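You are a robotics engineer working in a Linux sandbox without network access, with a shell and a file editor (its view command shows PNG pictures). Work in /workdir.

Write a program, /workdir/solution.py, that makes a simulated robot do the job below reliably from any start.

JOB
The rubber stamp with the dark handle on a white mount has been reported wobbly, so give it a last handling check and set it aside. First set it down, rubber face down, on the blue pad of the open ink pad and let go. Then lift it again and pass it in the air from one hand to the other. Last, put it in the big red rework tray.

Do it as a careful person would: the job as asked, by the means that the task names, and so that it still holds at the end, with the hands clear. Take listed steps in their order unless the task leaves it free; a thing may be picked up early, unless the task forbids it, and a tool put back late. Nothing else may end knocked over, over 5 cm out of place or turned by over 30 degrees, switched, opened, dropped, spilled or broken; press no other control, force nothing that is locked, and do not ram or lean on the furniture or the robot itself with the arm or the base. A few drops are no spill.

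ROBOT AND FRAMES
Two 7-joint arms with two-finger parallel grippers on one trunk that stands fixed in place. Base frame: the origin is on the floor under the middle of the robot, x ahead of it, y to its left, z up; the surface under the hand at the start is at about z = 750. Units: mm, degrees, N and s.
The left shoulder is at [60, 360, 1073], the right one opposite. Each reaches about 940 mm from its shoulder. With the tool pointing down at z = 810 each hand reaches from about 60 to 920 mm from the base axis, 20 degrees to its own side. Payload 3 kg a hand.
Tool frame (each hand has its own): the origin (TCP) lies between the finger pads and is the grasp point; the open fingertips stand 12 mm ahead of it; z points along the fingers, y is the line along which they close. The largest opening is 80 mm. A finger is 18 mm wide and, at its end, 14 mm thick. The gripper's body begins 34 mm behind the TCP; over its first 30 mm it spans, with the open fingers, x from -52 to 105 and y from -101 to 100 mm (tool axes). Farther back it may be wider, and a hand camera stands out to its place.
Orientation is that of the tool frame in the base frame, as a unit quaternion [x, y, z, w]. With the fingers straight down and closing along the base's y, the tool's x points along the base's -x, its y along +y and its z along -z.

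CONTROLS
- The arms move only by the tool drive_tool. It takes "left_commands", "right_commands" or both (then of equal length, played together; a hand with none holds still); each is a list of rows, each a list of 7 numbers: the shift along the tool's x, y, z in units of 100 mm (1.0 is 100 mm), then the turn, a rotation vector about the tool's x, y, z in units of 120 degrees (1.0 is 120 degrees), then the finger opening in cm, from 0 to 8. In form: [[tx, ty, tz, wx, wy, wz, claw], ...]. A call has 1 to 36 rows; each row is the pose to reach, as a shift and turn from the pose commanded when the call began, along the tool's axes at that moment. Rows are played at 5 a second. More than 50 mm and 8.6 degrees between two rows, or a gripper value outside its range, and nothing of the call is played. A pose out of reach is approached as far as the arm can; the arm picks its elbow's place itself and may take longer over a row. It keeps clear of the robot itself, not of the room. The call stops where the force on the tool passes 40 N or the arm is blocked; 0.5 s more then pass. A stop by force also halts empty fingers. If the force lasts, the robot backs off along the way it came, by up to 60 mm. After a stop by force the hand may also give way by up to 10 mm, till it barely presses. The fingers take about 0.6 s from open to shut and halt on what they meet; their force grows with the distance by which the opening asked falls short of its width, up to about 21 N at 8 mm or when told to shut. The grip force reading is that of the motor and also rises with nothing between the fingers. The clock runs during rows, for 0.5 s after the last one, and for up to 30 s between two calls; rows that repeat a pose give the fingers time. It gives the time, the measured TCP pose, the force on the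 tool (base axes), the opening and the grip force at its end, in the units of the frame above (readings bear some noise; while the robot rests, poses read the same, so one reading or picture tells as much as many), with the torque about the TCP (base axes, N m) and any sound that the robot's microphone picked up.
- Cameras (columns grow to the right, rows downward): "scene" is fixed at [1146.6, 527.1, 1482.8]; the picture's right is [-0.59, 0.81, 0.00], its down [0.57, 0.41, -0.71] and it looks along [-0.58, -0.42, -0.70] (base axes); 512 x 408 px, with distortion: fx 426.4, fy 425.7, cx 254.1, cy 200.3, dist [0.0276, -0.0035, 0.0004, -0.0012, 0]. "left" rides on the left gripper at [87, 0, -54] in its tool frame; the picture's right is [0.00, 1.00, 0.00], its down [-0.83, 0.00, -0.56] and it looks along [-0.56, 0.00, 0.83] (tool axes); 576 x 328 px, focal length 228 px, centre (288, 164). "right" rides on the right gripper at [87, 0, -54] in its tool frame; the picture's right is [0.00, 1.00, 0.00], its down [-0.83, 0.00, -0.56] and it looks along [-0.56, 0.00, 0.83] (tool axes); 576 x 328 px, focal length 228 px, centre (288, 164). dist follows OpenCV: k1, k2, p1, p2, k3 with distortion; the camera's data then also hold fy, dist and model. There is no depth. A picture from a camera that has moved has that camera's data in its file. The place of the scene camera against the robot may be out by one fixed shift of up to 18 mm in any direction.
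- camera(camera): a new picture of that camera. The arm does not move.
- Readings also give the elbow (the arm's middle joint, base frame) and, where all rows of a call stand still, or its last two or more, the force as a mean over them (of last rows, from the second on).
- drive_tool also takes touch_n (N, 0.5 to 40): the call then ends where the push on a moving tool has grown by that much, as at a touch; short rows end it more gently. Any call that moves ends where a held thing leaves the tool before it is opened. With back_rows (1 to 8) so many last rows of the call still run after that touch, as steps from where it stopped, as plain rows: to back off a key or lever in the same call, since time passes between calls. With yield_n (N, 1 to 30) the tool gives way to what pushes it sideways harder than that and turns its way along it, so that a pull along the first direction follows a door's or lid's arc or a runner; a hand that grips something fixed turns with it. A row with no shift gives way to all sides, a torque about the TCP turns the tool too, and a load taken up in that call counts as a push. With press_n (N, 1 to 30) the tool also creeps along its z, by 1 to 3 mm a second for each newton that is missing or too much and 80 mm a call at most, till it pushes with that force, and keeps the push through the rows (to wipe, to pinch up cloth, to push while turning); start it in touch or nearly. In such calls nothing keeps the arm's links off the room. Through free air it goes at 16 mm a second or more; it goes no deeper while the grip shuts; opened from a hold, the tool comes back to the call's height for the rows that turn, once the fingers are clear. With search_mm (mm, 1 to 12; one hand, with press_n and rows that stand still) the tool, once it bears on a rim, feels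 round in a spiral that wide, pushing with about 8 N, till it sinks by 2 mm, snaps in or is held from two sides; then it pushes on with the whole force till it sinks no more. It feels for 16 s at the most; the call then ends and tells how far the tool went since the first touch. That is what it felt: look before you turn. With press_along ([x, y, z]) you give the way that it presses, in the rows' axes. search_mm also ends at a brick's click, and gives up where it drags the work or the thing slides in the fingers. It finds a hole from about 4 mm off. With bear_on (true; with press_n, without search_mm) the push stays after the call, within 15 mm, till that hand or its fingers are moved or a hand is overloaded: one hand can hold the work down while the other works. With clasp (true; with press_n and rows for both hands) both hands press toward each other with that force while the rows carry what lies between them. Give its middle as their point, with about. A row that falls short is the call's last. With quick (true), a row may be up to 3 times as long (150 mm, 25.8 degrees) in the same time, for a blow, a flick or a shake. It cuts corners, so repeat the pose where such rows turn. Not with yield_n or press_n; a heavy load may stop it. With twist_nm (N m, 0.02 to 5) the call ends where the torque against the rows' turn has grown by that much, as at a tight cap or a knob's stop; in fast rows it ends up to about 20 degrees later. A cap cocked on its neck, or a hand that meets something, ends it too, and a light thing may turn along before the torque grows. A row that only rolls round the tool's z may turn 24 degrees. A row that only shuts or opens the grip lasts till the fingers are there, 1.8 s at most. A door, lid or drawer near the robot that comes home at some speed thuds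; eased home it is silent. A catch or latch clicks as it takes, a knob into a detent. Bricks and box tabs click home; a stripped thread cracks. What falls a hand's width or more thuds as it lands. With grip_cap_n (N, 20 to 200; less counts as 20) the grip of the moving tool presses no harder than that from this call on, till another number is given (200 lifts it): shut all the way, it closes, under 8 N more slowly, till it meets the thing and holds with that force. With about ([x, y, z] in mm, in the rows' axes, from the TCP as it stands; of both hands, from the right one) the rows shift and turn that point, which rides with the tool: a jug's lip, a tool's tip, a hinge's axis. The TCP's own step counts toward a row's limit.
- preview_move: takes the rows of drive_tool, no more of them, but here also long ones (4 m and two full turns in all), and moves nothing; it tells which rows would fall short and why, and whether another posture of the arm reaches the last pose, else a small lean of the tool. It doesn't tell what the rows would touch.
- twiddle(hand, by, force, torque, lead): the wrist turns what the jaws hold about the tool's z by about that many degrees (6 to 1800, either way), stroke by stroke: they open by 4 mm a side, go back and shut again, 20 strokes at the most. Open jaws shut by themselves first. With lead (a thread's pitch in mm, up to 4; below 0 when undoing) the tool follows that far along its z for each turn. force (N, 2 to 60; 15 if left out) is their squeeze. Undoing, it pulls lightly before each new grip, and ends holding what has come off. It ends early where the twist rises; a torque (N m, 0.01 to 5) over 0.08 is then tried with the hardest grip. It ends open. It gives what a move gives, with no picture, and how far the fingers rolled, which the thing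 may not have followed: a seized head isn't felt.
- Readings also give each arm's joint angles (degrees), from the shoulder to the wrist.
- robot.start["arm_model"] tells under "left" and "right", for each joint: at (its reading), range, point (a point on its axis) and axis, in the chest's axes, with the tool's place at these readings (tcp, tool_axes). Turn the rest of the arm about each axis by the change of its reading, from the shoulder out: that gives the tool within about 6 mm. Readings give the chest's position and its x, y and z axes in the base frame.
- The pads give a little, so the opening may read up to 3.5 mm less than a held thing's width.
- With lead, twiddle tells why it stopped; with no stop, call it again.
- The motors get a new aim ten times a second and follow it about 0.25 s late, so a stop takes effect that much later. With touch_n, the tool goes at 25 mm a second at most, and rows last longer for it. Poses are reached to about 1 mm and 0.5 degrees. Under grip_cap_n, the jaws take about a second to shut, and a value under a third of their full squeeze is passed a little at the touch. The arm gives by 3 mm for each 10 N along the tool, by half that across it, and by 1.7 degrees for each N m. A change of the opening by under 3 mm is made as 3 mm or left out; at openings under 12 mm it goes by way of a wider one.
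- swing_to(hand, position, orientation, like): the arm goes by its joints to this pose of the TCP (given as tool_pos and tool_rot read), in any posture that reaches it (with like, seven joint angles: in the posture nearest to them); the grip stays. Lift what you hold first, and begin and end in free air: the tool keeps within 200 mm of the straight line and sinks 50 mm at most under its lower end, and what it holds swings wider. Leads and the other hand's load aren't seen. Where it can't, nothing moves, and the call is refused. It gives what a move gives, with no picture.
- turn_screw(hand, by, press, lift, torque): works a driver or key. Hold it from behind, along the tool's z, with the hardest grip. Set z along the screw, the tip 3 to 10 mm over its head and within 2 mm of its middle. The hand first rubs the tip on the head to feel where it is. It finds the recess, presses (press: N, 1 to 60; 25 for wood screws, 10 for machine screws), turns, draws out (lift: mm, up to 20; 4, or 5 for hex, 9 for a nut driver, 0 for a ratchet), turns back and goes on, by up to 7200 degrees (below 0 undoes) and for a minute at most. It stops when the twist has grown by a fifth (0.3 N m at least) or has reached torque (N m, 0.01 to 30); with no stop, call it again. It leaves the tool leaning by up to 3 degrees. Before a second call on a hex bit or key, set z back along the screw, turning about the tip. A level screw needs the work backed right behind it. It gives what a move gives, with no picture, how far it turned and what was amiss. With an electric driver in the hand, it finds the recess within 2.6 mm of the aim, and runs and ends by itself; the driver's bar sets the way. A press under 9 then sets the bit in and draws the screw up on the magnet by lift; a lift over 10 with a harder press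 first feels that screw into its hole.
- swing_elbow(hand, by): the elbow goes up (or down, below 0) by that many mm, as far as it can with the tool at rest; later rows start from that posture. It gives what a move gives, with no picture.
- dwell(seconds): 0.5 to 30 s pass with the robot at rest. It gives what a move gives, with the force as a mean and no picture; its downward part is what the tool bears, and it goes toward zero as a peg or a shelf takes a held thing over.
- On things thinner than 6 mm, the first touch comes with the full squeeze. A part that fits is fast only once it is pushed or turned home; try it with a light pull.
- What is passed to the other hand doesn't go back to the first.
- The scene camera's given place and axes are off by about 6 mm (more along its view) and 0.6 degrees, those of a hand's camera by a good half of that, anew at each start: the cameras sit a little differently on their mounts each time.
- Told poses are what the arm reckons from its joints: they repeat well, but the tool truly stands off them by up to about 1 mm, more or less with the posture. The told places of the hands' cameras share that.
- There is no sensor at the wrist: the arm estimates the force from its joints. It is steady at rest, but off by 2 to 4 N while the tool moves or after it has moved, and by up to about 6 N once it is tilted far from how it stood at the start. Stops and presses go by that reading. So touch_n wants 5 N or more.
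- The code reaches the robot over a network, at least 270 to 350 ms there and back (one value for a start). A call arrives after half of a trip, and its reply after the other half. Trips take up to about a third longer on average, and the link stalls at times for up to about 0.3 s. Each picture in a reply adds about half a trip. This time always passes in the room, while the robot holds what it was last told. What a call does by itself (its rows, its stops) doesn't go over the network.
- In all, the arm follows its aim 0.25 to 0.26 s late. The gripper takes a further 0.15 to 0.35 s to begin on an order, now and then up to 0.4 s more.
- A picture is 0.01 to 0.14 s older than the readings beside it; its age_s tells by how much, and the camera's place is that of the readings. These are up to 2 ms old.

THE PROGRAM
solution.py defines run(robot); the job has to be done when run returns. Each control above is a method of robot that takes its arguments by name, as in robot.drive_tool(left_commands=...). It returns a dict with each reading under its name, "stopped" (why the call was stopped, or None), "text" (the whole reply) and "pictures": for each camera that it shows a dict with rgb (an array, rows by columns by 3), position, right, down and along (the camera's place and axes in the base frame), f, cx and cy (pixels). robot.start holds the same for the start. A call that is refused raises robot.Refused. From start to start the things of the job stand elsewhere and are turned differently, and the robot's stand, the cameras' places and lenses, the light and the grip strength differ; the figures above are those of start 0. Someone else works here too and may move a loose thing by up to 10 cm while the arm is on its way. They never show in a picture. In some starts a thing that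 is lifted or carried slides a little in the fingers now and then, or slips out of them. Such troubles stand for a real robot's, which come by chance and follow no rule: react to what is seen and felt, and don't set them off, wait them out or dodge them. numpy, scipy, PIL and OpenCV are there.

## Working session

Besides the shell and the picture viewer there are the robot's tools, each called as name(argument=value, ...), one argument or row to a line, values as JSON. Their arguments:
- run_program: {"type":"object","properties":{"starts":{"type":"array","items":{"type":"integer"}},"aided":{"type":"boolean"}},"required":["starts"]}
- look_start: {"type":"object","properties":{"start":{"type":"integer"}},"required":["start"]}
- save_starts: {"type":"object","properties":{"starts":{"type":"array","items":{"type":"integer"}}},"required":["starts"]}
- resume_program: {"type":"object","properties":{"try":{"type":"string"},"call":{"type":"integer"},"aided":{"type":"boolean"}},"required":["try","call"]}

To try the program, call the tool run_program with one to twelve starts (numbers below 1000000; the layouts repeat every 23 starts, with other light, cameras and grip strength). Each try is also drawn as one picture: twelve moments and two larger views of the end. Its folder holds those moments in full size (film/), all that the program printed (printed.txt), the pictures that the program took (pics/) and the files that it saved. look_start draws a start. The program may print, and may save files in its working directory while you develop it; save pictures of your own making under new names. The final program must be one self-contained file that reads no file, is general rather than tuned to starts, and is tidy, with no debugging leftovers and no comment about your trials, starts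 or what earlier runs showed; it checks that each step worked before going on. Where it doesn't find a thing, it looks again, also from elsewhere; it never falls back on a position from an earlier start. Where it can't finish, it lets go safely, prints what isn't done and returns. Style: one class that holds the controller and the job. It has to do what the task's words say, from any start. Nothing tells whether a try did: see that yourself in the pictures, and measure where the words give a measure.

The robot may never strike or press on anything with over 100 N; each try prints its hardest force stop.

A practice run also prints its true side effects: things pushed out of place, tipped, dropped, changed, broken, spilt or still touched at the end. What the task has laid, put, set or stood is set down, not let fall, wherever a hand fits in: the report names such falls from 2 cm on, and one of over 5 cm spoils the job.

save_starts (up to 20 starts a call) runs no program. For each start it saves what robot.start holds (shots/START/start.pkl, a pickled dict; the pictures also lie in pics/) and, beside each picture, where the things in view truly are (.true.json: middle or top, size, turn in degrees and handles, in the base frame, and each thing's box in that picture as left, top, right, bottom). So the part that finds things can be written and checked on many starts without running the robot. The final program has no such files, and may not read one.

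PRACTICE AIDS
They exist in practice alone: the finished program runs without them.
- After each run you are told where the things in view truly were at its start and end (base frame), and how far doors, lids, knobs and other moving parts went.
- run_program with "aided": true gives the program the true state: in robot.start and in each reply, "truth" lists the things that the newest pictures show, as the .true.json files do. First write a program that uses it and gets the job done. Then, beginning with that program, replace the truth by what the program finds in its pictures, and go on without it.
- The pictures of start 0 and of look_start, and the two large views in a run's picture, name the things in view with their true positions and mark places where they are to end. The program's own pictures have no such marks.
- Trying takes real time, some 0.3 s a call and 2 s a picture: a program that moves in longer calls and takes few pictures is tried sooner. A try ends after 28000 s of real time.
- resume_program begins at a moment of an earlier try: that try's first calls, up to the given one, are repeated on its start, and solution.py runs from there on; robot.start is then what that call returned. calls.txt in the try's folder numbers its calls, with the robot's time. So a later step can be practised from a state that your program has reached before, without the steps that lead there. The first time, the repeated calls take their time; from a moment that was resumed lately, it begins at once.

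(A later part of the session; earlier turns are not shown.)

```bash
cd /workdir && cat main.py
```

```text
"""Inks the rubber stamp, passes it from the right hand to the left, and lays it in the rework tray.

Poses are 4 x 4 matrices in the base frame, lengths are in mm and angles in degrees.
"""
import cv2
import numpy as np
from scipy.optimize import minimize
from scipy.spatial.transform import Rotation as Rot

TABLE = 750.0
PAD_TOP, TRAY_FLOOR = TABLE + 14.0, TABLE + 3.5
BENCH = (230, 980), (-620, 620)
UP = np.array([0.0, 0.0, 1.0])
FINGERS_DOWN = np.diag([-1.0, 1.0, -1.0])
CAMERA_MOUNT = np.array([87.0, 0.0, -54.0])
SHOULDER = {"left": np.array([60.0, 360.0, 1073.0]), "right": np.array([60.0, -360.0, 1073.0])}
SIDE = {"left": 1, "right": -1}
OTHER = {"left": "right", "right": "left"}
HANDOVER = np.array([560.0, -60.0, 915.0])

# Half length, half width, and the heights above the bench at which the thing's colour shows.
BOXES = {"ink pad": (51.0, 32.0, (14.0,)), "tray": (202.0, 152.0, (70.0, 35.0, 0.0))}

# The stamp's frame: origin in the middle of the rubber face, x along the mount, z up the handle.
HALF_LENGTH, HALF_WIDTH, RUBBER_TOP, MOUNT_TOP = 29.0, 13.0, 2.5, 18.5
NECK = [(MOUNT_TOP, 7.5), (39.5, 6.5)]  # (height, radius)
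KNOB = [(39.5, 6.5), (59.5, 13.5), (74.0, 8.5)]
KNOB_MIDDLE, NECK_MIDDLE, MOUNT_MIDDLE = (np.array([0.0, 0.0, z]) for z in (59.5, 32.0, 10.5))
KNOB_GRIP, NECK_GRIP, MOUNT_GRIP = 25.5, 13.0, 57.5  # the openings read when each is held

STANDING_LEAN = 70.0  # the most that the right hand leans to stand a fallen stamp up


# ---------------------------------------------------------------- geometry

def unit(v):
    return np.asarray(v, float) / np.linalg.norm(v, axis=-1, keepdims=True)


def turn(axis, degrees):
    return Rot.from_euler(axis, degrees, degrees=True).as_matrix()


def wrap(degrees):
    return (degrees + 180) % 360 - 180


def frame(position=(0, 0, 0), rotation=np.eye(3)):
    pose = np.eye(4)
    pose[:3, :3], pose[:3, 3] = rotation, position
    return pose


def apply(pose, points):
    return np.asarray(points, float) @ pose[:3, :3].T + pose[:3, 3]


def at_height(pose, z):
    return frame((pose[0, 3], pose[1, 3], z), pose[:3, :3])


def backed(tool, distance):
    return tool @ frame((0, 0, -distance))


def distance(a, b):
    return np.linalg.norm(a[:3, 3] - b[:3, 3])


def angle(a, b):
    return np.degrees(np.arccos(np.clip(np.dot(unit(a), unit(b)), -1, 1)))


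def heading(pose):
    return np.degrees(np.arctan2(pose[1, 0], pose[0, 0]))


def block(xs, ys, zs):
    return np.array([[x, y, z] for x in xs for y in ys for z in zs], float)


def circle(radius, count):
    a = np.linspace(0, 2 * np.pi, count, endpoint=False)
    return radius * np.c_[np.cos(a), np.sin(a), np.zeros(count)]


def lathe(profile):
    return np.concatenate([circle(radius, 24) + z * UP for z, radius in profile])


def around(point, radius):
    return (point[0] - radius, point[0] + radius), (point[1] - radius, point[1] + radius)


def plane_grid(area, step, height):
    x, y = np.meshgrid(np.arange(*area[0], step), np.arange(*area[1], step), indexing="ij")
    return np.dstack([x, y, np.full(x.shape, height)])


def outside_box(pose, name, points):
    """How far points lie outside the pad's or the tray's rectangle; below zero inside it."""
    local = np.abs((points[..., :2] - pose[:2, 3]) @ pose[:2, :2])
    return np.maximum(local[..., 0] - BOXES[name][0], local[..., 1] - BOXES[name][1])


PARTS = {
    "knob": lathe(KNOB),
    "neck": lathe(NECK),
    "mount": block((-HALF_LENGTH, HALF_LENGTH), (-HALF_WIDTH, HALF_WIDTH), (RUBBER_TOP, MOUNT_TOP)),
    "rubber": block((1 - HALF_LENGTH, HALF_LENGTH - 1), (1 - HALF_WIDTH, HALF_WIDTH - 1), (0, RUBBER_TOP)),
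}
CORNERS = np.concatenate(list(PARTS.values()))


# ---------------------------------------------------------------- the arms

def finger_points(opening):
    """Points on both fingers, in the tool frame."""
    one = np.r_[block((-9, 0, 9), (0, 7, 14), (12, 2)), block((-10, 10), (9, 20), (-12,)),
                block((-11, 11), (5, 28), (-26,))] + [0, opening / 2, 0]
    return np.r_[one, one * [1, -1, 1]]


def hand_points(opening):
    """Points on the fingers, the gripper's body and its camera, in the tool frame."""
    return np.r_[finger_points(opening), block((-30, 0, 30), np.linspace(-100, 100, 9), (-34,)),
                 block((-52,), (-22, 0, 22), (-34,)), block((80, 105), (-22, 0, 22), (-42,))]


def bearing(hand, position):
    reach = np.asarray(position)[:2] - SHOULDER[hand][:2]
    return np.degrees(np.arctan2(reach[1], reach[0]))


def easy_twist(hand, position):
    """The turn about the vertical that puts the wrist's last joint in the middle of its range."""
    return bearing(hand, position) - 45 * SIDE[hand]


def pointing_down(twist, lean=0.0):
    """A tool orientation; a positive lean raises the camera's side."""
    return turn("z", twist) @ FINGERS_DOWN @ turn("y", lean)


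def twist_and_lean(hand, tool):
    """Splits a tool's orientation into a turn about the vertical, within the wrist's range, and a lean."""
    axis = np.cross(-UP, tool[:3, 2])
    lean = axis * angle(-UP, tool[:3, 2]) / max(np.linalg.norm(axis), 1e-9)
    level = Rot.from_rotvec(-lean, degrees=True).as_matrix() @ tool[:3, :3] @ FINGERS_DOWN
    easy = easy_twist(hand, tool[:3, 3])
    return np.r_[easy + wrap(heading(level) - easy), lean]


def strain(hand, tool):
    """How awkward a pose is for an arm: 0 is easy, and over 1 is out of its range."""
    wrist = backed(tool, 207)[:3, 3] - SHOULDER[hand]
    out = np.hypot(wrist[0], wrist[1]) - 88
    twist = abs(twist_and_lean(hand, tool)[0] - easy_twist(hand, tool[:3, 3]))
    return max((np.hypot(out, wrist[2]) - 600) / 100, (220 - out) / 100, twist / 140)


def glide(hand, start, goal, step):
    """Evenly paced poses from start to goal that keep the wrist from winding past its stop."""
    first, last = twist_and_lean(hand, start), twist_and_lean(hand, goal)
    swing = abs(last[0] - first[0]) + np.linalg.norm(last[1:] - first[1:])
    count = int(np.ceil(max(distance(start, goal) / step, swing / min(7.5, step / 4), 1e-3)))
    poses = []
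    for share in np.linspace(0, 1, count + 1)[1:]:
        now = first + share * (last - first)
        rotation = Rot.from_rotvec(now[1:], degrees=True).as_matrix() @ pointing_down(now[0])
        poses.append(frame(start[:3, 3] + share * (goal[:3, 3] - start[:3, 3]), rotation))
    return poses


def viewpoint(hand, point, height, lean=0.0, twist=0.0):
    """A tool pose over a point of the bench, drawn in to where the arm reaches with ease."""
    ahead = bearing(hand, point)
    wanted = np.linalg.norm(np.asarray(point)[:2] - SHOULDER[hand][:2])
    reach = np.clip(wanted, 320, 690 - 3.5 * lean)
    lean = max(0.0, lean - max(0.0, wanted - reach) / 8)
    position = SHOULDER[hand] + turn("z", ahead)[:, 0] * reach
    return frame((position[0], position[1], TABLE + height), pointing_down(ahead + twist, lean))


# ---------------------------------------------------------------- pictures

def soft(x):
    return 0.5 + 0.5 * np.tanh(x / 2)


def project(view, points):
    """Pixels (column, row) at which a view shows base-frame points."""
    d = np.asarray(points, float) - view["position"]
    z = np.maximum(d @ view["along"], 1.0)
    x, y = d @ view["right"] / z, d @ view["down"] / z
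    if view.get("dist") is not None:
        k1, k2, p1, p2, k3 = view["dist"][:5]
        r2 = np.minimum(x * x + y * y, 2.0)
        k = 1 + r2 * (k1 + r2 * (k2 + r2 * k3))
        x, y = (x * k + 2 * p1 * x * y + p2 * (r2 + 2 * x * x),
                y * k + p1 * (r2 + 2 * y * y) + 2 * p2 * x * y)
    pixels = np.stack([view["cx"] + view["f"] * x, view["cy"] + view.get("fy", view["f"]) * y], -1)
    return np.clip(pixels - 0.5, -1e4, 1e4)


def pixels_per_mm(view, point):
    return view["f"] / max((point - view["position"]) @ view["along"], 30.0)


def sample(image, pixels):
    """Image values at a two-dimensional array of pixels; zero outside the picture."""
    p = np.asarray(pixels, np.float32)
    return cv2.remap(image, p[..., 0], p[..., 1], cv2.INTER_LINEAR)


def camera_place(picture, tool, opening):
    """Where a hand camera truly sits in its tool frame, from where it sees the two dark finger pads.
    Gives (how clearly the pads show, place)."""
    view = dict(picture, position=CAMERA_MOUNT, **{k: picture[k] @ tool[:3, :3] for k in ("right", "down", "along")})
    corners = np.array([[8.6, 3, 10.2], [8.6, 10, 10.2], [8.6, 10, -5.3],
                        [8.6, 8.6, -5.3], [-8.6, 8.6, -5.3], [-8.6, 3, -5.3]]) + [0, opening / 2, 0]
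    starts, sides = corners[[0, 1, 3, 4]], corners[[1, 2, 4, 5]] - corners[[0, 1, 3, 4]]
    points = np.concatenate([np.linspace(a + 0.2 * side, a + 0.8 * side, 8) for a, side in zip(starts, sides)])
    points, ahead = (np.r_[p, p * [1, -1, 1]] for p in (points, points + np.repeat(sides, 8, 0) / 100))
    outward = unit(project(view, ahead) - project(view, points))[:, ::-1] * [1, -1] * np.sign(points[:, 1:2])
    grey = cv2.GaussianBlur(picture["rgb"].astype(np.float32).mean(2), (0, 0), 0.8)
    best, grid = np.zeros(3), block(*[np.linspace(-10, 10, 21)] * 3)
    for scale in (1, 0.1):
        shifts = best + grid * scale
        pixels = project(view, points - shifts[:, None])
        scores = np.sqrt(np.maximum(sample(grey, pixels + outward) - sample(grey, pixels - outward), 0) + 4).mean(1)
        best = shifts[scores.argmax()]
    return scores.max(), CAMERA_MOUNT + best


def analyse(picture):
    """A view: the picture with maps of what each pixel looks like, and of which pixels are unobstructed."""
    rgb = cv2.GaussianBlur(picture["rgb"].astype(np.float32), (0, 0), 0.5)
    light = rgb.mean(2)
    green, blue = (rgb[..., 1] - rgb[..., 0]) / (light + 25), (rgb[..., 2] - rgb[..., 1]) / (light + 25)
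    dark = soft((0.17 - np.hypot(green - 0.05, blue - 0.02)) / 0.025) * soft((150 - light) / 12)
    pale = soft((0.16 - np.hypot(green + 0.01, blue + 0.04)) / 0.025) * (0.3 + 0.7 * soft((light - 120) / 15))
    rubber = np.maximum(soft((-green - 0.12) / 0.04), soft((blue - 0.2) / 0.05)) * soft((140 - light) / 12)
    return {**picture,
            "looks": np.dstack([dark, pale, np.maximum(rubber, 0.5 * dark)]).astype(np.float32),
            "tone": np.dstack([np.log(light + 25), 1.5 * green, 1.5 * blue]).astype(np.float32),
            "bench": ((green > 0.13) & (blue < -0.03) & (light > 45)).astype(np.float32),
            "ink pad": (blue > 0.2) & (blue > 0.9 * green) & (light > 45),
            "tray": (green < -0.17) & (blue > -0.2),
            "clear": np.pad(np.ones(np.subtract(light.shape, 4), np.float32), 2)}


def without(view, solids):
    """The view with the pixels of some convex solids marked as obstructed."""
    clear = view["clear"].copy()
    for corners in solids:
        if ((corners - view["position"]) @ view["along"]).min() > 10:
            hull = cv2.convexHull(project(view, corners).round().astype(np.int32))
            cv2.fillConvexPoly(clear, hull, 0)
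            cv2.polylines(clear, [hull], True, 0, 3)
    return dict(view, clear=clear)


def finger_solids(tool, opening):
    tip = block((-9, 9), (0, 14), (-6, 11))
    shank = np.r_[block((-11, 11), (8, 16), (-6,)), block((-12, 12), (0, 30), (-34,))]
    return [apply(tool, (part + [0, opening / 2, 0]) * [1, side, 1]) for part in (tip, shank) for side in (1, -1)]


# ---------------------------------------------------------------- finding the stamp

def outline(view, pose, spacing):
    """The stamp's visible outline: points in its own frame, their pixels, outward normals and kinds
    (0 handle, 1 mount, 2 rubber)."""
    rims, walls = {}, {}
    for name, corners in PARTS.items():
        pixels = project(view, apply(pose, corners))
        ring = cv2.convexHull(pixels.astype(np.float32), returnPoints=False)[:, 0]
        ring = np.append(ring, ring[0])
        normals = unit(np.diff(pixels[ring], axis=0)[:, ::-1] * [1, -1] + 1e-9)
        run = np.r_[0, np.cumsum(np.linalg.norm(np.diff(corners[ring], axis=0), axis=1))]
        at = np.arange(spacing / 2, run[-1], spacing)
        side = np.searchsorted(run, at) - 1
        share = ((at - run[side]) / np.diff(run)[side])[:, None]
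        rims[name] = corners[ring[side]] * (1 - share) + corners[ring[side + 1]] * share, normals[side]
        walls[name] = normals, (normals * pixels[ring[:-1]]).sum(1)
    eye_height = (view["position"] - pose[:3, 3]) @ pose[:3, 2]
    if eye_height > MOUNT_TOP:
        hidden_by = {"knob": ["neck"], "neck": ["knob"], "mount": ["knob", "neck"]}
    else:
        hidden_by = {"knob": ["neck", "mount"], "neck": ["knob", "mount"], "mount": []}
        if eye_height < -15:
            hidden_by.update(mount=["rubber"], rubber=[])
    found = []
    for name, others in hidden_by.items():
        points, normals = rims[name]
        pixels = project(view, apply(pose, points))
        keep = np.ones(len(points), bool)
        for other in others:
            keep &= (pixels @ walls[other][0].T - walls[other][1]).max(1) > (2.0 if other == "rubber" else 0.3)
        kinds = np.full(keep.sum(), {"mount": 1, "rubber": 2}.get(name, 0))
        found.append((points[keep], pixels[keep], normals[keep], kinds))
    return [np.concatenate(column) for column in zip(*found)]


def edges(view, pixels, normals, kinds, reach):
    """For each outline pixel: how far along its normal the fitting edge lies, how clear that edge is,
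    and whether the place is in sight at all."""
    if not len(kinds):
        return np.zeros(0), np.zeros(0), np.zeros(0, bool)
    steps = np.arange(-np.ceil(reach) - 2, np.ceil(reach) + 2.1, 0.5)
    lines = pixels[:, None] + steps[:, None] * normals[:, None]
    rows, middle = np.arange(len(kinds)), len(steps) // 2
    tone, clear = sample(view["tone"], lines), sample(view["clear"], lines)
    like = sample(view["looks"], lines)[rows, :, kinds]
    jump = np.linalg.norm(tone[:, 6:-2] - tone[:, 2:-6], axis=2)
    inside, outside, steps = like[:, :-8], like[:, 8:], steps[4:-4]
    strength = jump / (jump + 0.15) * np.sqrt(inside) * (1 - 0.5 * outside * inside)
    strength *= np.minimum(clear[:, :-8], clear[:, 8:]) * np.exp(-0.5 * (steps / reach) ** 2)
    best = strength.argmax(1)
    peak = jump ** 3 * (np.abs(steps - steps[best][:, None]) <= 1.0) + 1e-12
    in_sight = clear[:, middle - 4:middle + 5].min(1) > 0.5
    return (peak * steps).sum(1) / peak.sum(1), strength[rows, best] * in_sight, in_sight


def likeness(views, pose):
    """How well the views show the stamp in this pose: about 0.55 where it is, under 0.33 on clutter."""
    sums = np.zeros((2, 3)) + [0, 0, 2]
    for view in views:
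        _, pixels, normals, kinds = outline(view, pose, 4.0)
        scale = pixels_per_mm(view, apply(pose, NECK_MIDDLE))
        _, strength, seen = edges(view, pixels, normals, kinds, max(1.0, scale))
        if seen.any():
            body = sample(view["looks"], (pixels - 3.7 * scale * normals)[None])[0]
            filled = np.choose(kinds, [body[:, 0], body[:, 1], body[:, 1:].max(1)])
< truncated lines 336-701 >
...:
            slid = [tool @ frame(rotation=turn("y", swing)) @ self.held for swing in (-40, -25, -12, 12, 25, 40)]
            slid += [frame(-drop * UP) @ tool @ self.held for drop in (5, 10)]
            other_score, other_pose = best_fit(views, slid, stiffness=steady)
            if other_score > score + 0.08:
                score, pose = other_score, other_pose
        if score > 0.33:
            self.held, self.last_seen = np.linalg.inv(tool) @ pose, pose
        return view

    def obstruction(self, points):
        """How likely it is that something is in the way, summed over each row of points. A point is known
        to be free where some view has shown bare bench behind it."""
        free = np.max([sample(view["bench"] * view["clear"], project(view, points)) for view in self.views], 0)
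        height = points[..., 2] - TABLE
        risk = (1 - free) * np.interp(height, (18, 22, 36, 40, 100, 104), (1, 0.2, 0.2, 0.02, 0.02, 0))
        if self.places["tray"] is not None:
            outside = outside_box(self.places["tray"], "tray", points)
            risk = np.where((outside < 8) & (height < 78), 50.0 * (outside > -18), risk)
        return (risk + 50 * (height < 0)).sum(-1)

    # ---- picking up and setting down

    def choose_grip(self, hand, stamp):
        """The grip with the most room and the least strain, as (tool pose, opening when held, opening to
        come with); None if the hand reaches none."""
        best, lowest = None, 100.0
        for tool, width, part in grip_options(stamp):
            opening = 78.0 if part == "mount" else 60.0 if part == "top" else width + 16
            held = np.linalg.inv(tool) @ stamp
            cost = self.obstruction(apply(tool, hand_points(opening))[None])[0] + 2 * strain(hand, tool)
            cost += 30 * sum(np.abs(tool - failed).max() < 5 and angle(tool[:3, 0], failed[:3, 0]) < 5
                             for failed in self.failed_grips)
            if part == "top":
                cost += abs(lean_to_stand(held)) / 6
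            elif hand == "right" and not self.passed:
                cost += max(0.0, lean_to_stand(held) - STANDING_LEAN) / 20 if can_stand(held) else 6
            else:
                cost += angle(tool[:3, 2], -UP) / 10 + {"mount": 0, "knob": 2, "neck": 2}[part]
            if cost < lowest and strain(hand, tool) < 1:
                best, lowest = (tool, width, opening), cost
        return best

    def pick(self, hand, sighting=None):
        """Picks the stamp up; with the other hand where this one cannot get at it."""
        stamp, views = sighting or self.find_stamp(hand)
        choice = self.choose_grip(hand, stamp)
        if choice is None:
            self.park(hand)
            hand = OTHER[hand]
            choice = self.choose_grip(hand, stamp)
        if choice is None:
            raise RuntimeError("no hand can get at the stamp")
        goal, width, opening = choice
        grip = np.linalg.inv(stamp) @ goal
        self.claw[hand] = opening
        hover = backed(goal, 55)
        if angle(self.tool(hand)[:3, 0], hover[:3, 0]) > 8 or distance(self.tool(hand), hover) > 25:
            self.travel(hand, hover)
        view = self.look(hand)
        checked = refine(views + [view], stamp)
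        if likeness([view], checked) < 0.3 or distance(checked, stamp) > 6:
            raise RuntimeError("the stamp is no longer where it was")
        goal = checked @ grip
        self.failed_grips.append(goal)
        self.arrive(hand, backed(goal, 55))
        self.feel_to(hand, goal, 5, 7)
        if distance(self.tool(hand), goal) > 3.5:
            raise RuntimeError("something is in the fingers' way")
        if likeness([self.look(hand)], checked) < 0.12:
            raise RuntimeError("the stamp is not between the fingers")
        self.close_on(hand, width)
        self.failed_grips.clear()
        self.holder, self.held = hand, np.linalg.inv(self.tool(hand)) @ checked
        self.move(hand, frame(45 * UP) @ self.tool(hand), 15)
        self.review_grip()

    def close_on(self, hand, width):
        """Shuts the fingers, and opens them again unless they hold something this wide."""
        opening = self.claw[hand]
        self.set_claw(hand, 0.0)
        if abs(self.opening(hand) - width) > 4.5:
            self.set_claw(hand, opening)
            raise RuntimeError(f"the {hand} fingers did not close on the stamp")

    def set_down(self, goal, surface):
        """Lowers the stamp at goal till it bears on the surface, lets go and draws back."""
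        hand = self.holder
        level = surface + self.depth(hand, goal)
        self.arrive(hand, at_height(goal, max(self.tool(hand)[2, 3], level + 20)))
        if self.tool(hand)[2, 3] > level + 35:
            self.move(hand, at_height(goal, level + 30), 20)
        touched = self.feel_to(hand, at_height(goal, level + 5), 5, 6)
        if not touched or self.tool(hand)[2, 3] < level + 8:
            touched = self.feel_to(hand, at_height(goal, level - 6), 1.2, 5)
        if not touched or self.tool(hand)[2, 3] > level + 6:
            raise RuntimeError("the stamp did not come to rest at the expected height")
        self.holder = None
        self.set_claw(hand, min(80.0, self.opening(hand) + 24))
        self.move(hand, frame(25 * UP) @ backed(self.tool(hand), 30), 15)

    def set_aside(self):
        """Puts the stamp on a free part of the bench: upright where the grip allows it, or else turned so
        that the next grip will."""
        hand, taker = self.holder, "left" if self.passed else "right"
        twist, lean = -45 * SIDE[OTHER[hand]], resting_lean(self.held)
        if hand == "right" and not self.passed and can_stand(self.held):
            lean = min(lean_to_stand(self.held), STANDING_LEAN)
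            twist = -90 if lean > 20 else 45
        points = np.r_[hand_points(self.opening(hand) + 24), circle(55, 8) - 130 * UP, circle(70, 8) - 207 * UP]
        plot = np.r_[circle(15, 6), circle(35, 12), circle(55, 16), circle(80, 16) + 20 * UP] + UP
        goals, rows, costs = [], [], []
        for spot in plane_grid(((360, 700), (-420, 40)), 20, TABLE).reshape(-1, 3):
            goal = frame(spot, pointing_down(bearing(hand, spot) + twist, lean))
            goal = at_height(goal, TABLE + self.depth(hand, goal) + 1)
            if max(strain(hand, goal), strain(taker, frame(spot, pointing_down(easy_twist(taker, spot))))) < 0.9:
                goals.append(goal)
                rows.append(np.r_[apply(goal, points), plot + [*apply(goal @ self.held, NECK_MIDDLE)[:2], TABLE]])
                costs.append(distance(goal, self.tool(hand)) / 200 + abs(spot[0] - 540) / 100)
        goal = goals[np.argmin(self.obstruction(np.array(rows)) + costs)]
        self.travel(hand, frame(45 * UP) @ goal)
        self.review_grip()
        self.set_down(goal, TABLE)
        self.travel(hand, viewpoint(hand, goal[:3, 3], 200))
        if hand != taker:
            self.park(hand)

    def hold_by_knob(self, sighting=None):
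        """Ends with the right hand holding the stamp from above."""
        for _ in range(5):
            if self.holder is None:
                self.pick("right", sighting)
            if self.holder == "right" and held_squarely(self.held):
                return
            self.set_aside()
            sighting = None
        raise RuntimeError("the stamp does not get upright")

    def bring_over(self, name, plan, clearance):
        """Carries the stamp over the pad or the tray, following it if it has been moved. Gives the tool
        pose that plan wants there."""
        hand = self.holder
        for _ in range(4):
            if self.places[name] is None:
                self.find_place(name, hand)
            goal = plan()
            self.travel(hand, at_height(goal, TABLE + clearance + self.depth(hand, goal)))
            view = self.review_grip()
            if not self.see_place(name, view, self.last_seen):
                self.find_place(name, hand)
            elif np.linalg.norm((plan() - goal)[:2, 3]) < 20:
                return plan()
        raise RuntimeError(f"the {name} does not stay in place")

    # ---- the steps

    def pose_on_pad(self):
        """The tool pose that stands the stamp lengthwise in the middle of the blue pad."""
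        tools = [self.places["ink pad"] @ frame(rotation=turn("z", yaw)) @ np.linalg.inv(self.held) for yaw in (0, 180)]
        nearness = [angle(tool[:3, 0], self.tool("right")[:3, 0]) / 600 for tool in tools]
        return tools[np.argmin([strain("right", tool) + near for tool, near in zip(tools, nearness)])]

    def ink(self):
        """Stands the stamp on the pad and lets go. Gives the sighting of it there."""
        self.hold_by_knob()
        goal = self.bring_over("ink pad", self.pose_on_pad, 47)
        if not held_squarely(self.held):
            raise RuntimeError("the stamp has slid in the fingers")
        self.set_down(goal, PAD_TOP)
        self.readings = self.robot.dwell(seconds=1.0)
        view = self.look("right")
        score, stamp = best_fit([view], [self.last_seen], stiffness=(0.02, 0.02, 0.2, 4, 4, 1))
        if score < 0.35 or angle(stamp[:3, 2], UP) > 7 or not self.see_place("ink pad", view, stamp):
            raise RuntimeError("the stamp is not seen standing on the pad")
        if outside_box(self.places["ink pad"], "ink pad", apply(stamp, PARTS["rubber"])).max() > -2:
            raise RuntimeError("the rubber face is not wholly on the pad")
        self.inked = True
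        return stamp, [view]

    def hand_over(self, sighting):
        """The right hand shows the mount to the left one, which comes at a right angle and takes its ends."""
        self.hold_by_knob(sighting)
        taking = turn("x", -45) @ pointing_down(-90)

        def taking_pose():
            if not held_squarely(self.held):
                raise RuntimeError("the stamp has slid in the fingers")
            stamp = self.last_seen
            return mount_grip(stamp, stamp[:3, 0] * np.sign(stamp[:3, 0] @ taking[:, 1]), taking[:, 2])

        self.travel("right", frame(HANDOVER, turn("x", 45) @ pointing_down(90)))
        self.review_grip()
        self.claw["left"] = 80.0
        self.travel("left", backed(taking_pose(), 150))
        self.move("left", backed(taking_pose(), 55), 30)
        self.review_grip(self.look("left"))
        goal = taking_pose()
        self.arrive("left", backed(goal, 55))
        self.feel_to("left", goal, 5, 7)
        self.review_grip(self.look("left"))
        if distance(self.tool("left"), taking_pose()) > 9:
            raise RuntimeError("the mount is not between the left fingers")
        self.arrive("left", taking_pose())
        self.close_on("left", MOUNT_GRIP)
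        self.holder, self.held = "left", np.linalg.inv(self.tool("left")) @ self.last_seen
        self.set_claw("right", 70.0)
        self.passed = True
        self.move("right", backed(self.tool("right"), 110), 25)

    def pose_in_tray(self):
        """A tool pose near the tray's middle, in easy reach and with the hand clear of the walls."""
        tray, lean = self.places["tray"], resting_lean(self.held)
        points = np.r_[hand_points(80), apply(self.held, CORNERS)]
        best, lowest = None, np.inf
        for quarter in (0, 90, 180, 270):
            rotation = pointing_down(heading(tray) + quarter, lean)
            for spot in apply(tray, block(range(-120, 121, 15), range(-90, 91, 15), (-50,))):
                tool = frame(spot, rotation)
                cost = (max(0.0, outside_box(tray, "tray", apply(tool, points)).max() + 45) / 10
                        + 6 * max(0.0, strain("left", tool) - 0.4) + distance(tool, tray) / 150)
                if cost < lowest:
                    best, lowest = tool, cost
        return best

    def put_away(self):
        """Sets the stamp down in the tray with the left hand, and sees that it rests there."""
        if self.holder != "right":
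            self.park("right")
        while self.holder != "left":
            if self.holder:
                self.set_aside()
            self.pick("left")
        self.set_down(self.bring_over("tray", self.pose_in_tray, 92), TRAY_FLOOR)
        self.claw["left"] = 80.0
        self.move("left", at_height(self.tool("left"), TABLE + 170))
        view = self.look("left")
        guesses = [pose for _, pose in stamp_candidates(view, around(self.last_seen[:3, 3], 100))[:3]]
        score, stamp = best_fit([view], [self.last_seen] + guesses)
        if score < 0.35:
            stamp, _ = self.find_stamp("left")
        self.see_place("tray", view, stamp)
        if outside_box(self.places["tray"], "tray", apply(stamp, CORNERS)).max() > 0:
            raise RuntimeError("the stamp is not in the tray")
        self.stowed = True

    def draw_back(self):
        """After a mishap, takes the hands out of close quarters."""
        for hand in sorted(SIDE, key=lambda name: name == self.holder):
            tool = self.tool(hand)
            if hand == self.holder:
                self.move(hand, at_height(tool, max(tool[2, 3], TABLE + 50 + self.depth(hand, tool))), 15)
            elif tool[2, 3] < TABLE + 250:
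                self.move(hand, backed(tool, 70), 20)
        self.readings = self.robot.dwell(seconds=1.0)
        idle = OTHER[self.holder or ("left" if self.passed else "right")]
        self.park(idle)
        if self.holder:
            self.review_grip()

    def work(self):
        """Does the steps that are still to do."""
        if self.places["tray"] is None:
            self.park("right")
            self.find_place("tray", "left")
            self.park("left")
        sighting = None if self.inked else self.ink()
        if not self.passed:
            self.hand_over(sighting)
        self.put_away()

    def let_go(self):
        """Leaves the stamp on the bench or in the tray, and the hands clear."""
        self.draw_back()
        if self.holder:
            self.set_aside()
        for hand in SIDE:
            self.park(hand)

    def attempt(self, *steps):
        """Runs steps in turn, and tells whether they all went well."""
        try:
            for step in steps:
                step()
        except (RuntimeError, self.robot.Refused) as mishap:
            print(f"Mishap: {mishap}.")
            return False
        return True

    def run(self):
        if self.attempt(self.work) or any(self.attempt(self.draw_back, self.work) for _ in range(9)):
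            print("Done: the stamp was inked, passed from hand to hand and laid in the rework tray.")
            return
        any(self.attempt(self.let_go) for _ in range(3))
        steps = {"setting the stamp on the pad": self.inked, "passing it to the other hand": self.passed,
                 "putting it in the tray": self.stowed}
        print("Not done: " + ", ".join(step for step, done in steps.items() if not done) + ".")


def run(robot):
    StampJob(robot).run()
```

```bash
cd /workdir && sed -n 330,705p main.py
```

```text
        _, pixels, normals, kinds = outline(view, pose, 4.0)
        scale = pixels_per_mm(view, apply(pose, NECK_MIDDLE))
        _, strength, seen = edges(view, pixels, normals, kinds, max(1.0, scale))
        if seen.any():
            body = sample(view["looks"], (pixels - 3.7 * scale * normals)[None])[0]
            filled = np.choose(kinds, [body[:, 0], body[:, 1], body[:, 1:].max(1)])
            sums += [[strength[p].sum(), filled[p].sum(), p.sum()] for p in (seen & (kinds == 0), seen & (kinds > 0))]
    return np.sqrt(np.prod(sums[:, :2] / sums[:, 2:]))


def refine(views, pose, stiffness=(0.02, 0.02, 0.02, 1, 1, 1)):
    """Moves a pose till its outline lies on the edges in all views. The stiffness holds back shifts along
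    (per mm) and turns about (per radian) the base axes."""
    total = np.zeros(6)
    for reach in (5, 4, 3, 2, 1.5, 1.5):
        middle = apply(pose, NECK_MIDDLE)
        rows, wanted = [np.diag(stiffness)], [-total * stiffness]
        for view in views:
            points, pixels, normals, kinds = outline(view, pose, 3.0)
            span = max(1.2, reach * pixels_per_mm(view, middle))
            offset, strength, _ = edges(view, pixels, normals, kinds, span)
            world = apply(pose, points)
            slope = ((project(view, world[:, None] + np.eye(3)) - pixels[:, None]) * normals[:, None]).sum(2)
            weight = strength / np.sqrt(1 + (2 * offset / span) ** 2)
            rows.append(np.c_[slope, np.cross(world - middle, slope)] * weight[:, None])
            wanted.append(offset * weight)
        step = np.linalg.lstsq(np.concatenate(rows), np.concatenate(wanted), rcond=None)[0]
        total += step
        rotation = Rot.from_rotvec(step[3:]).as_matrix()
        pose = frame(middle + step[:3] + rotation @ (pose[:3, 3] - middle), rotation @ pose[:3, :3])
    return pose


def best_fit(views, guesses, **options):
    """The best of the refined guesses, as (likeness, pose)."""
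    poses = [refine(views, guess, **options) for guess in guesses]
    return max(((likeness(views, pose), pose) for pose in poses), key=lambda fit: fit[0], default=(0.0, None))


def resting_attitudes():
    """Standing, on its side, on its end, and leaning on something, each in all headings."""
    leans = [(np.eye(3), 180), (turn("x", 90), 360), (turn("y", 110), 360),
             (turn("x", 60), 360), (turn("x", 115), 360)]
    return [turn("z", yaw) @ lean for lean, span in leans for yaw in range(0, span, 15)]


def stamp_candidates(view, area):
    """Poses at which a view may show the stamp, as (likeness, pose), best first."""
    dark, pale, rubber = cv2.split(view["looks"] * view["clear"][..., None])
    solid = np.maximum(pale, 0.6 * np.maximum(dark, rubber))
    grid = plane_grid(area, 3.0, TABLE + 45)
    spots = grid[sample(dark, project(view, grid)) > 0.4][:30000]
    if not len(spots):
        return []

    def seen(image, centres, offsets):
        return sample(image, project(view, centres[:, None] + offsets))

    merit = (seen(dark, spots, circle(7, 6)).mean(1) * (1.3 - seen(dark, spots, circle(21, 10)).mean(1))
             * (0.3 + seen(pale, spots, np.r_[circle(22, 10), circle(48, 20)]).max(1)))
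    order = np.argsort(-merit)[:500]
    spots, merit = spots[order], merit[order]
    rays = spots - view["position"]
    stem, body = block((0,), (0,), (26, 34, 42, 50, 68)), block((-23, -12, 12, 23), (-7, 7), (7, 14))
    guesses = []
    for rotation in resting_attitudes():
        mount = PARTS["mount"] @ rotation.T
        halo = mount + unit((mount - mount.mean(0)) * [1, 1, 0] + 1e-6) * 9
        rise = TABLE + 5 + (KNOB_MIDDLE - CORNERS).dot(rotation[2]).max() - view["position"][2]
        origins = view["position"] + rays * rise / rays[:, 2:] - rotation @ KNOB_MIDDLE
        scores = (merit * (0.2 + seen(dark, origins, stem @ rotation.T).mean(1))
                  * seen(solid, origins, body @ rotation.T).mean(1) ** 2 * (1.3 - seen(solid, origins, halo).mean(1)))
        for _ in range(3):
            best = scores.argmax()
            guesses.append((scores[best], frame(origins[best], rotation), spots[best]))
            scores[np.linalg.norm(spots - spots[best], axis=1) < 30] = 0
    tried, found = [], []
    for score, pose, spot in sorted(guesses, key=lambda guess: -guess[0]):
        if score > 0 and len(tried) < 30 and sum(np.linalg.norm(spot - other) < 30 for other in tried) < 8:
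            tried.append(spot)
            found.append(best_fit([view], [pose], stiffness=(0.02, 0.02, 0.15, 4, 4, 1)))
    return sorted(found, key=lambda fit: -fit[0])


# ---------------------------------------------------------------- finding the pad and the tray

def fit_box(view, name, guess=None):
    """Fits the pad's blue rectangle or the tray's red box to a view.
    Gives (overlap with its colour, share of it in sight, pose)."""
    length, width, heights = BOXES[name]
    stride = 2 if name == "ink pad" else 4
    _, patches = cv2.connectedComponents(view[name].astype(np.uint8))
    rows, columns = (index * stride for index in np.nonzero(view["clear"][::stride, ::stride] > 0.5))
    rays = (view["along"] + np.outer(columns + 0.5 - view["cx"], view["right"]) / view["f"]
            + np.outer(rows + 0.5 - view["cy"], view["down"]) / view["f"])
    down = unit(rays)[:, 2] < -0.25
    rays, patch = rays[down], patches[rows[down], columns[down]]
    hits = np.array([view["position"] + rays * (TABLE + h - view["position"][2]) / rays[:, 2:] for h in heights])
    areas = (stride / view["f"] * (TABLE + heights[0] - view["position"][2])) ** 2 / np.abs(rays[:, 2]) ** 3
    face = block(np.linspace(-length, length, 9), np.linspace(-width, width, 7), (0,))

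    def pose_of(x):
        return frame((x[0], x[1], TABLE + heights[0]), turn("z", np.degrees(x[2] / length)))

    def cover(x, points):
        return soft(-outside_box(pose_of(x), name, points).min(0) * 60 / length)

    def misfit(x, seed, points, votes):
        return 0.02 * np.sum(((x - seed) / length) ** 2) - cover(x, points) @ votes

    best = 0.0, 0.0, None
    for label in np.nonzero(np.bincount(patch, areas)[1:] > 0.6 * length * width)[0] + 1:
        middle, _, yaw = cv2.minAreaRect(hits[0, patch == label, :2].astype(np.float32))
        near = np.linalg.norm(hits[0, :, :2] - middle, axis=1) < 2.5 * length
        points, coloured = hits[:, near], patch[near] > 0
        if not coloured.any() or not all(low < value < high for value, (low, high) in zip(middle, BENCH)):
            continue
        seeds = [(middle, yaw, 0.0), (middle, yaw + 90, 0.0)]
        if guess is not None:
            seeds.append((guess[:2, 3], heading(guess), 0.02))
        for position, yaw, trust in seeds:
            seed = np.r_[position, np.radians(yaw) * length]
            options = {"initial_simplex": seed + np.eye(4, 3) * length / 5, "xatol": 0.3, "fatol": 1e-3}
            x = minimize(misfit, seed, (seed, points, (2.0 * coloured - 1) / coloured.sum()), "Nelder-Mead",
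                         options=options).x
            inside = cover(x, points) > 0.5
            overlap = (inside & coloured).sum() / (inside | coloured).sum() + trust
            if overlap > best[0]:
                best = overlap, sample(view["clear"], project(view, apply(pose_of(x), face)[None])).mean(), pose_of(x)
    return best


# ---------------------------------------------------------------- grips

def grip_options(stamp):
    """Ways to take the stamp as it rests, as (tool pose, opening read when held, part held)."""
    axis = stamp[:3, 2]
    if angle(axis, UP) < 30:
        return [(stamp @ frame(KNOB_MIDDLE - UP, pointing_down(twist, lean)), KNOB_GRIP, "top")
                for twist in (90, -90) for lean in (0, -12, 12)]
    across = unit(np.cross(UP, axis))
    options = []
    for twist, lean in [(0, -20), (0, -10), (0, 0), (0, 18), (180, 18), (180, 0), (180, -15)]:
        rotation = np.c_[np.cross(across, UP), -across, -UP] @ turn("z", twist) @ turn("y", lean)
        for part, middle, width in (("knob", KNOB_MIDDLE, KNOB_GRIP), ("neck", NECK_MIDDLE, NECK_GRIP)):
            tool = frame(apply(stamp, middle) + 3 * UP, rotation)
            fingers = np.concatenate([apply(backed(tool, back), finger_points(width)) for back in (0, 8, 16, 24)])
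            reach = np.abs(apply(np.linalg.inv(stamp), fingers) - MOUNT_MIDDLE)
            if not (reach < [HALF_LENGTH + 2, HALF_WIDTH + 2, 9.5]).all(1).any():
                options.append((tool, width, part))
        if lean == 0 and abs(stamp[2, 0]) < 0.2:
            closing = stamp[:3, 0] * np.sign(stamp[:3, 0] @ rotation[:, 1])
            options.append((mount_grip(stamp, closing, -UP), MOUNT_GRIP, "mount"))
    return options


def mount_grip(stamp, closing, approach):
    """The tool pose that closes on the two ends of the mount."""
    ahead = unit(approach - closing * (approach @ closing))
    return frame(apply(stamp, MOUNT_MIDDLE) - 3 * ahead, np.c_[np.cross(closing, ahead), closing, ahead])


def lean_to_stand(held):
    """The tool's lean at which a stamp, given in the tool frame, is upright."""
    return np.degrees(np.arctan2(held[0, 2], -held[2, 2]))


def can_stand(held):
    """Whether the right hand can put a stamp held like this down so that it ends on its rubber face."""
    by_knob = np.linalg.norm(apply(held, KNOB_MIDDLE)) < 10
    settles_from = 32 if abs(held[1, 1]) > 0.9 else 12
    return by_knob and -35 < lean_to_stand(held) < STANDING_LEAN + settles_from


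def resting_lean(held):
    """A small lean of the tool that brings the stamp nearest to standing or to lying level."""
    lean = lean_to_stand(held)
    return np.clip(lean - 90 * np.clip(np.round(lean / 90), -1, 1), -15, 20)


def held_squarely(held):
    """Whether the knob is held from above with the mount along the closing line, as pad and handover need."""
    return (angle(held[:3, 2], -UP) < 20 and abs(held[1, 0]) > 0.94
            and np.linalg.norm(apply(held, KNOB_MIDDLE) - [0, 0, 1]) < 8)


# ---------------------------------------------------------------- the job

class StampJob:
    """The controller and the job. A step that goes wrong raises RuntimeError; the hands then draw back,
    and the job goes on from its first unfinished step."""

    def __init__(self, robot):
        self.robot = robot
        self.readings = robot.start
        self.claw = {"left": 80.0, "right": 80.0}
        self.cameras = {hand: camera_place(robot.start["pictures"][hand], self.tool(hand), self.opening(hand))
                        for hand in SIDE}
        self.views = []
        self.places = {"ink pad": None, "tray": None}
        self.last_seen = None  # the stamp's pose when it was last seen or held
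        self.holder = self.held = None  # the hand that has the stamp, and the stamp's pose in its tool frame
        self.failed_grips = []
        self.inked = self.passed = self.stowed = False

    # ---- moving

    def tool(self, hand):
        return frame(self.readings[hand + "_tool_pos"], Rot.from_quat(self.readings[hand + "_tool_rot"]).as_matrix())

    def opening(self, hand):
        return self.readings[hand + "_grip_width"]

    def drive(self, hand, poses, **options):
        """Plays tool poses in one call. Tells whether it ended at a touch."""
        steps = np.linalg.inv(self.tool(hand)) @ np.array(poses)
        turns = Rot.from_matrix(steps[:, :3, :3]).as_rotvec(degrees=True)
        rows = np.c_[steps[:, :3, 3] / 100, turns / 120, np.full(len(steps), self.claw[hand] / 10)]
        self.readings = self.robot.drive_tool(**{hand + "_commands": rows.tolist()}, **options)
        stopped = self.readings["stopped"]
        if self.holder:
            self.last_seen = self.tool(self.holder) @ self.held
            if self.opening(self.holder) < 6 or "left the tool" in (stopped or ""):
                self.holder = None
                raise RuntimeError("the stamp slipped out of the fingers")
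        if stopped and "touch_n" not in options:
            raise RuntimeError(f"the {hand} arm was stopped")
        return bool(stopped)

    def move(self, hand, goal, step=None, **options):
        """Goes straight to a pose. Tells whether it ended at a touch."""
        poses = glide(hand, self.tool(hand), goal, step or (30 if hand == self.holder else 45))
        return any(self.drive(hand, poses[first:first + 22], **options) for first in range(0, len(poses), 22))

    def set_claw(self, hand, opening):
        self.claw[hand] = opening
        self.drive(hand, [self.tool(hand)] * 2)

    def depth(self, hand, tool):
        """How far the hand and what it holds reach below the TCP in this orientation."""
        points = hand_points(self.opening(hand))
        if hand == self.holder:
            points = np.r_[points, apply(self.held, CORNERS)]
        return -(points @ tool[2, :3]).min()

    def travel(self, hand, goal):
        """Goes up, across and down to a pose, clear of what stands on the bench."""
        start = self.tool(hand)
        path = [start] + glide(hand, start, goal, 40)
        clearance = 45 if hand == self.holder else 100
        if self.places["tray"] is not None:
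            if outside_box(self.places["tray"], "tray", np.array(path)[:, :3, 3]).min() < 75:
                clearance = max(clearance, 92)
        height = TABLE + clearance + max(self.depth(hand, pose) for pose in path)
        if len(path) > 2 and start[2, 3] < height - 3:
            self.move(hand, at_height(start, height))
        if len(path) > 2 and goal[2, 3] < height - 3:
            self.move(hand, at_height(goal, height))
        self.move(hand, goal)

    def arrive(self, hand, goal):
        """Corrects what is left of the way to a pose, and makes sure that the tool is there."""
        for _ in range(3):
            now = self.tool(hand)
            if distance(now, goal) < 2.5 and max(angle(now[:3, k], goal[:3, k]) for k in (1, 2)) < 2:
                return
            self.move(hand, goal)
        raise RuntimeError(f"the {hand} hand does not reach its place")

    def feel_to(self, hand, goal, step, force):
        """Goes slowly to a pose, once more if the first touch comes early. Tells whether something was touched."""
        touched = self.move(hand, goal, step, touch_n=force)
        if touched and distance(self.tool(hand), goal) > 10 and abs(self.push(hand)) < force:
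            touched = self.move(hand, goal, step, touch_n=force)
        return touched

    def push(self, hand):
        return self.readings[hand + "_wrist_force"] @ self.tool(hand)[:3, 2]

    def park(self, hand):
        goal = frame((450, 400 * SIDE[hand], 1080), pointing_down(0))
        if distance(self.tool(hand), goal) > 30:
            self.claw[hand] = 80.0
            self.travel(hand, goal)

    # ---- looking

    def look(self, camera):
        picture = dict(self.robot.camera(camera=camera)["pictures"][camera])
        if camera in SIDE:
            if self.cameras[camera][0] < 7 and self.opening(camera) > 75:
                fresh = camera_place(picture, self.tool(camera), self.opening(camera))
                self.cameras[camera] = max(self.cameras[camera], fresh, key=lambda fit: fit[0])
            picture["position"] = apply(self.tool(camera), self.cameras[camera][1])
        fingers = [solid for hand in SIDE for solid in finger_solids(self.tool(hand), self.opening(hand))]
        view = without(analyse(picture), fingers)
        if camera in SIDE:
            self.views = self.views[-19:] + [view]
        return view

    def see_place(self, name, view, stamp=None):
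        """Updates the pad's or the tray's pose from a view. Tells whether the view showed it well enough."""
        if stamp is not None:
            view = without(view, [apply(stamp, corners) for corners in PARTS.values()])
        known = self.places[name]
        overlap, in_sight, pose = fit_box(view, name, known)
        if overlap < 0.85:
            return False
        confirmed = known is not None and distance(pose, known) < 15 and in_sight > 0.2
        if confirmed or in_sight > 0.5:
            self.places[name] = pose
        return confirmed or in_sight > 0.5

    def find_place(self, name, hand):
        """Looks for the pad or the tray: where the scene camera hints at it, then all over that side."""
        points = [np.array([x, y * SIDE[hand], TABLE]) for x, y in ((520, 200), (420, 30), (680, 330), (400, 380))]
        overlap, _, hint = fit_box(self.look("scene"), name)
        if overlap > 0.7:
            points.insert(0, hint[:3, 3])
        for point in points:
            self.travel(hand, viewpoint(hand, point, 260 if hand == self.holder else 320, lean=24))
            if self.see_place(name, self.look(hand), self.last_seen if self.holder else None):
                return
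        raise RuntimeError(f"the {name} is not found")

    def examine(self, hand, point):
        """Looks closely from two or three sides for the stamp near a point. Gives its pose and those views."""
        views, guesses = [], []
        for twist, height, lean in ((-30, 150, 0), (40, 150, 0), (0, 190, 24)):
            self.travel(hand, viewpoint(hand, point, height, lean, -twist * SIDE[hand]))
            views.append(self.look(hand))
            found = stamp_candidates(views[-1], around(point, 140))
            guesses += [pose for _, pose in found[:6]]
            if found and found[0][0] > 0.4:
                point = apply(found[0][1], NECK_MIDDLE)
            for first in range(len(views) - 1):
                score, pose = best_fit(views[first:], guesses)
                if score > 0.4 and min(likeness([view], pose) for view in views[first:]) > 0.25:
                    return pose, views[first:]
        return None

    def find_stamp(self, hand):
        """Surveys the bench, first where the stamp last was, and examines what looks like it."""
        points = [np.array([x, y * SIDE[hand], TABLE])
                  for x, y in ((520, 210), (450, 0), (680, 250), (380, 420), (600, -130))]
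        if self.last_seen is not None:
            points.insert(0, self.last_seen[:3, 3])
        self.claw[hand] = 80.0
        for point in points:
            self.travel(hand, viewpoint(hand, point, 320, lean=24))
            view = self.look(hand)
            self.see_place("ink pad", view)
            found = stamp_candidates(view, BENCH)
            if not found or found[0][0] < 0.42:
                found += stamp_candidates(self.look("scene"), BENCH)
            examined = []
            for score, pose in sorted(found, key=lambda fit: -fit[0]):
                if score > 0.3 and len(examined) < 2 and all(distance(pose, other) > 90 for other in examined):
                    examined.append(pose)
                    result = self.examine(hand, apply(pose, NECK_MIDDLE))
                    if result:
                        self.last_seen = result[0]
                        return result
        self.last_seen = None
        raise RuntimeError("the stamp is not found")

    def review_grip(self, *more_views):
        """Measures anew how the stamp sits in the fingers. Gives the holder's view."""
        view, tool = self.look(self.holder), self.tool(self.holder)
        views, steady = [view, *more_views], (0.2, 0.2, 0.2, 6, 6, 6)
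        score, pose = best_fit(views, [tool @ self.held], stiffness=steady)
        if score < 0.45:
            slid = [tool @ frame(rotation=turn("y", swing)) @ self.held for swing in (-40, -25, -12, 12, 25, 40)]
            slid += [frame(-drop * UP) @ tool @ self.held for drop in (5, 10)]
            other_score, other_pose = best_fit(views, slid, stiffness=steady)
            if other_score > score + 0.08:
```

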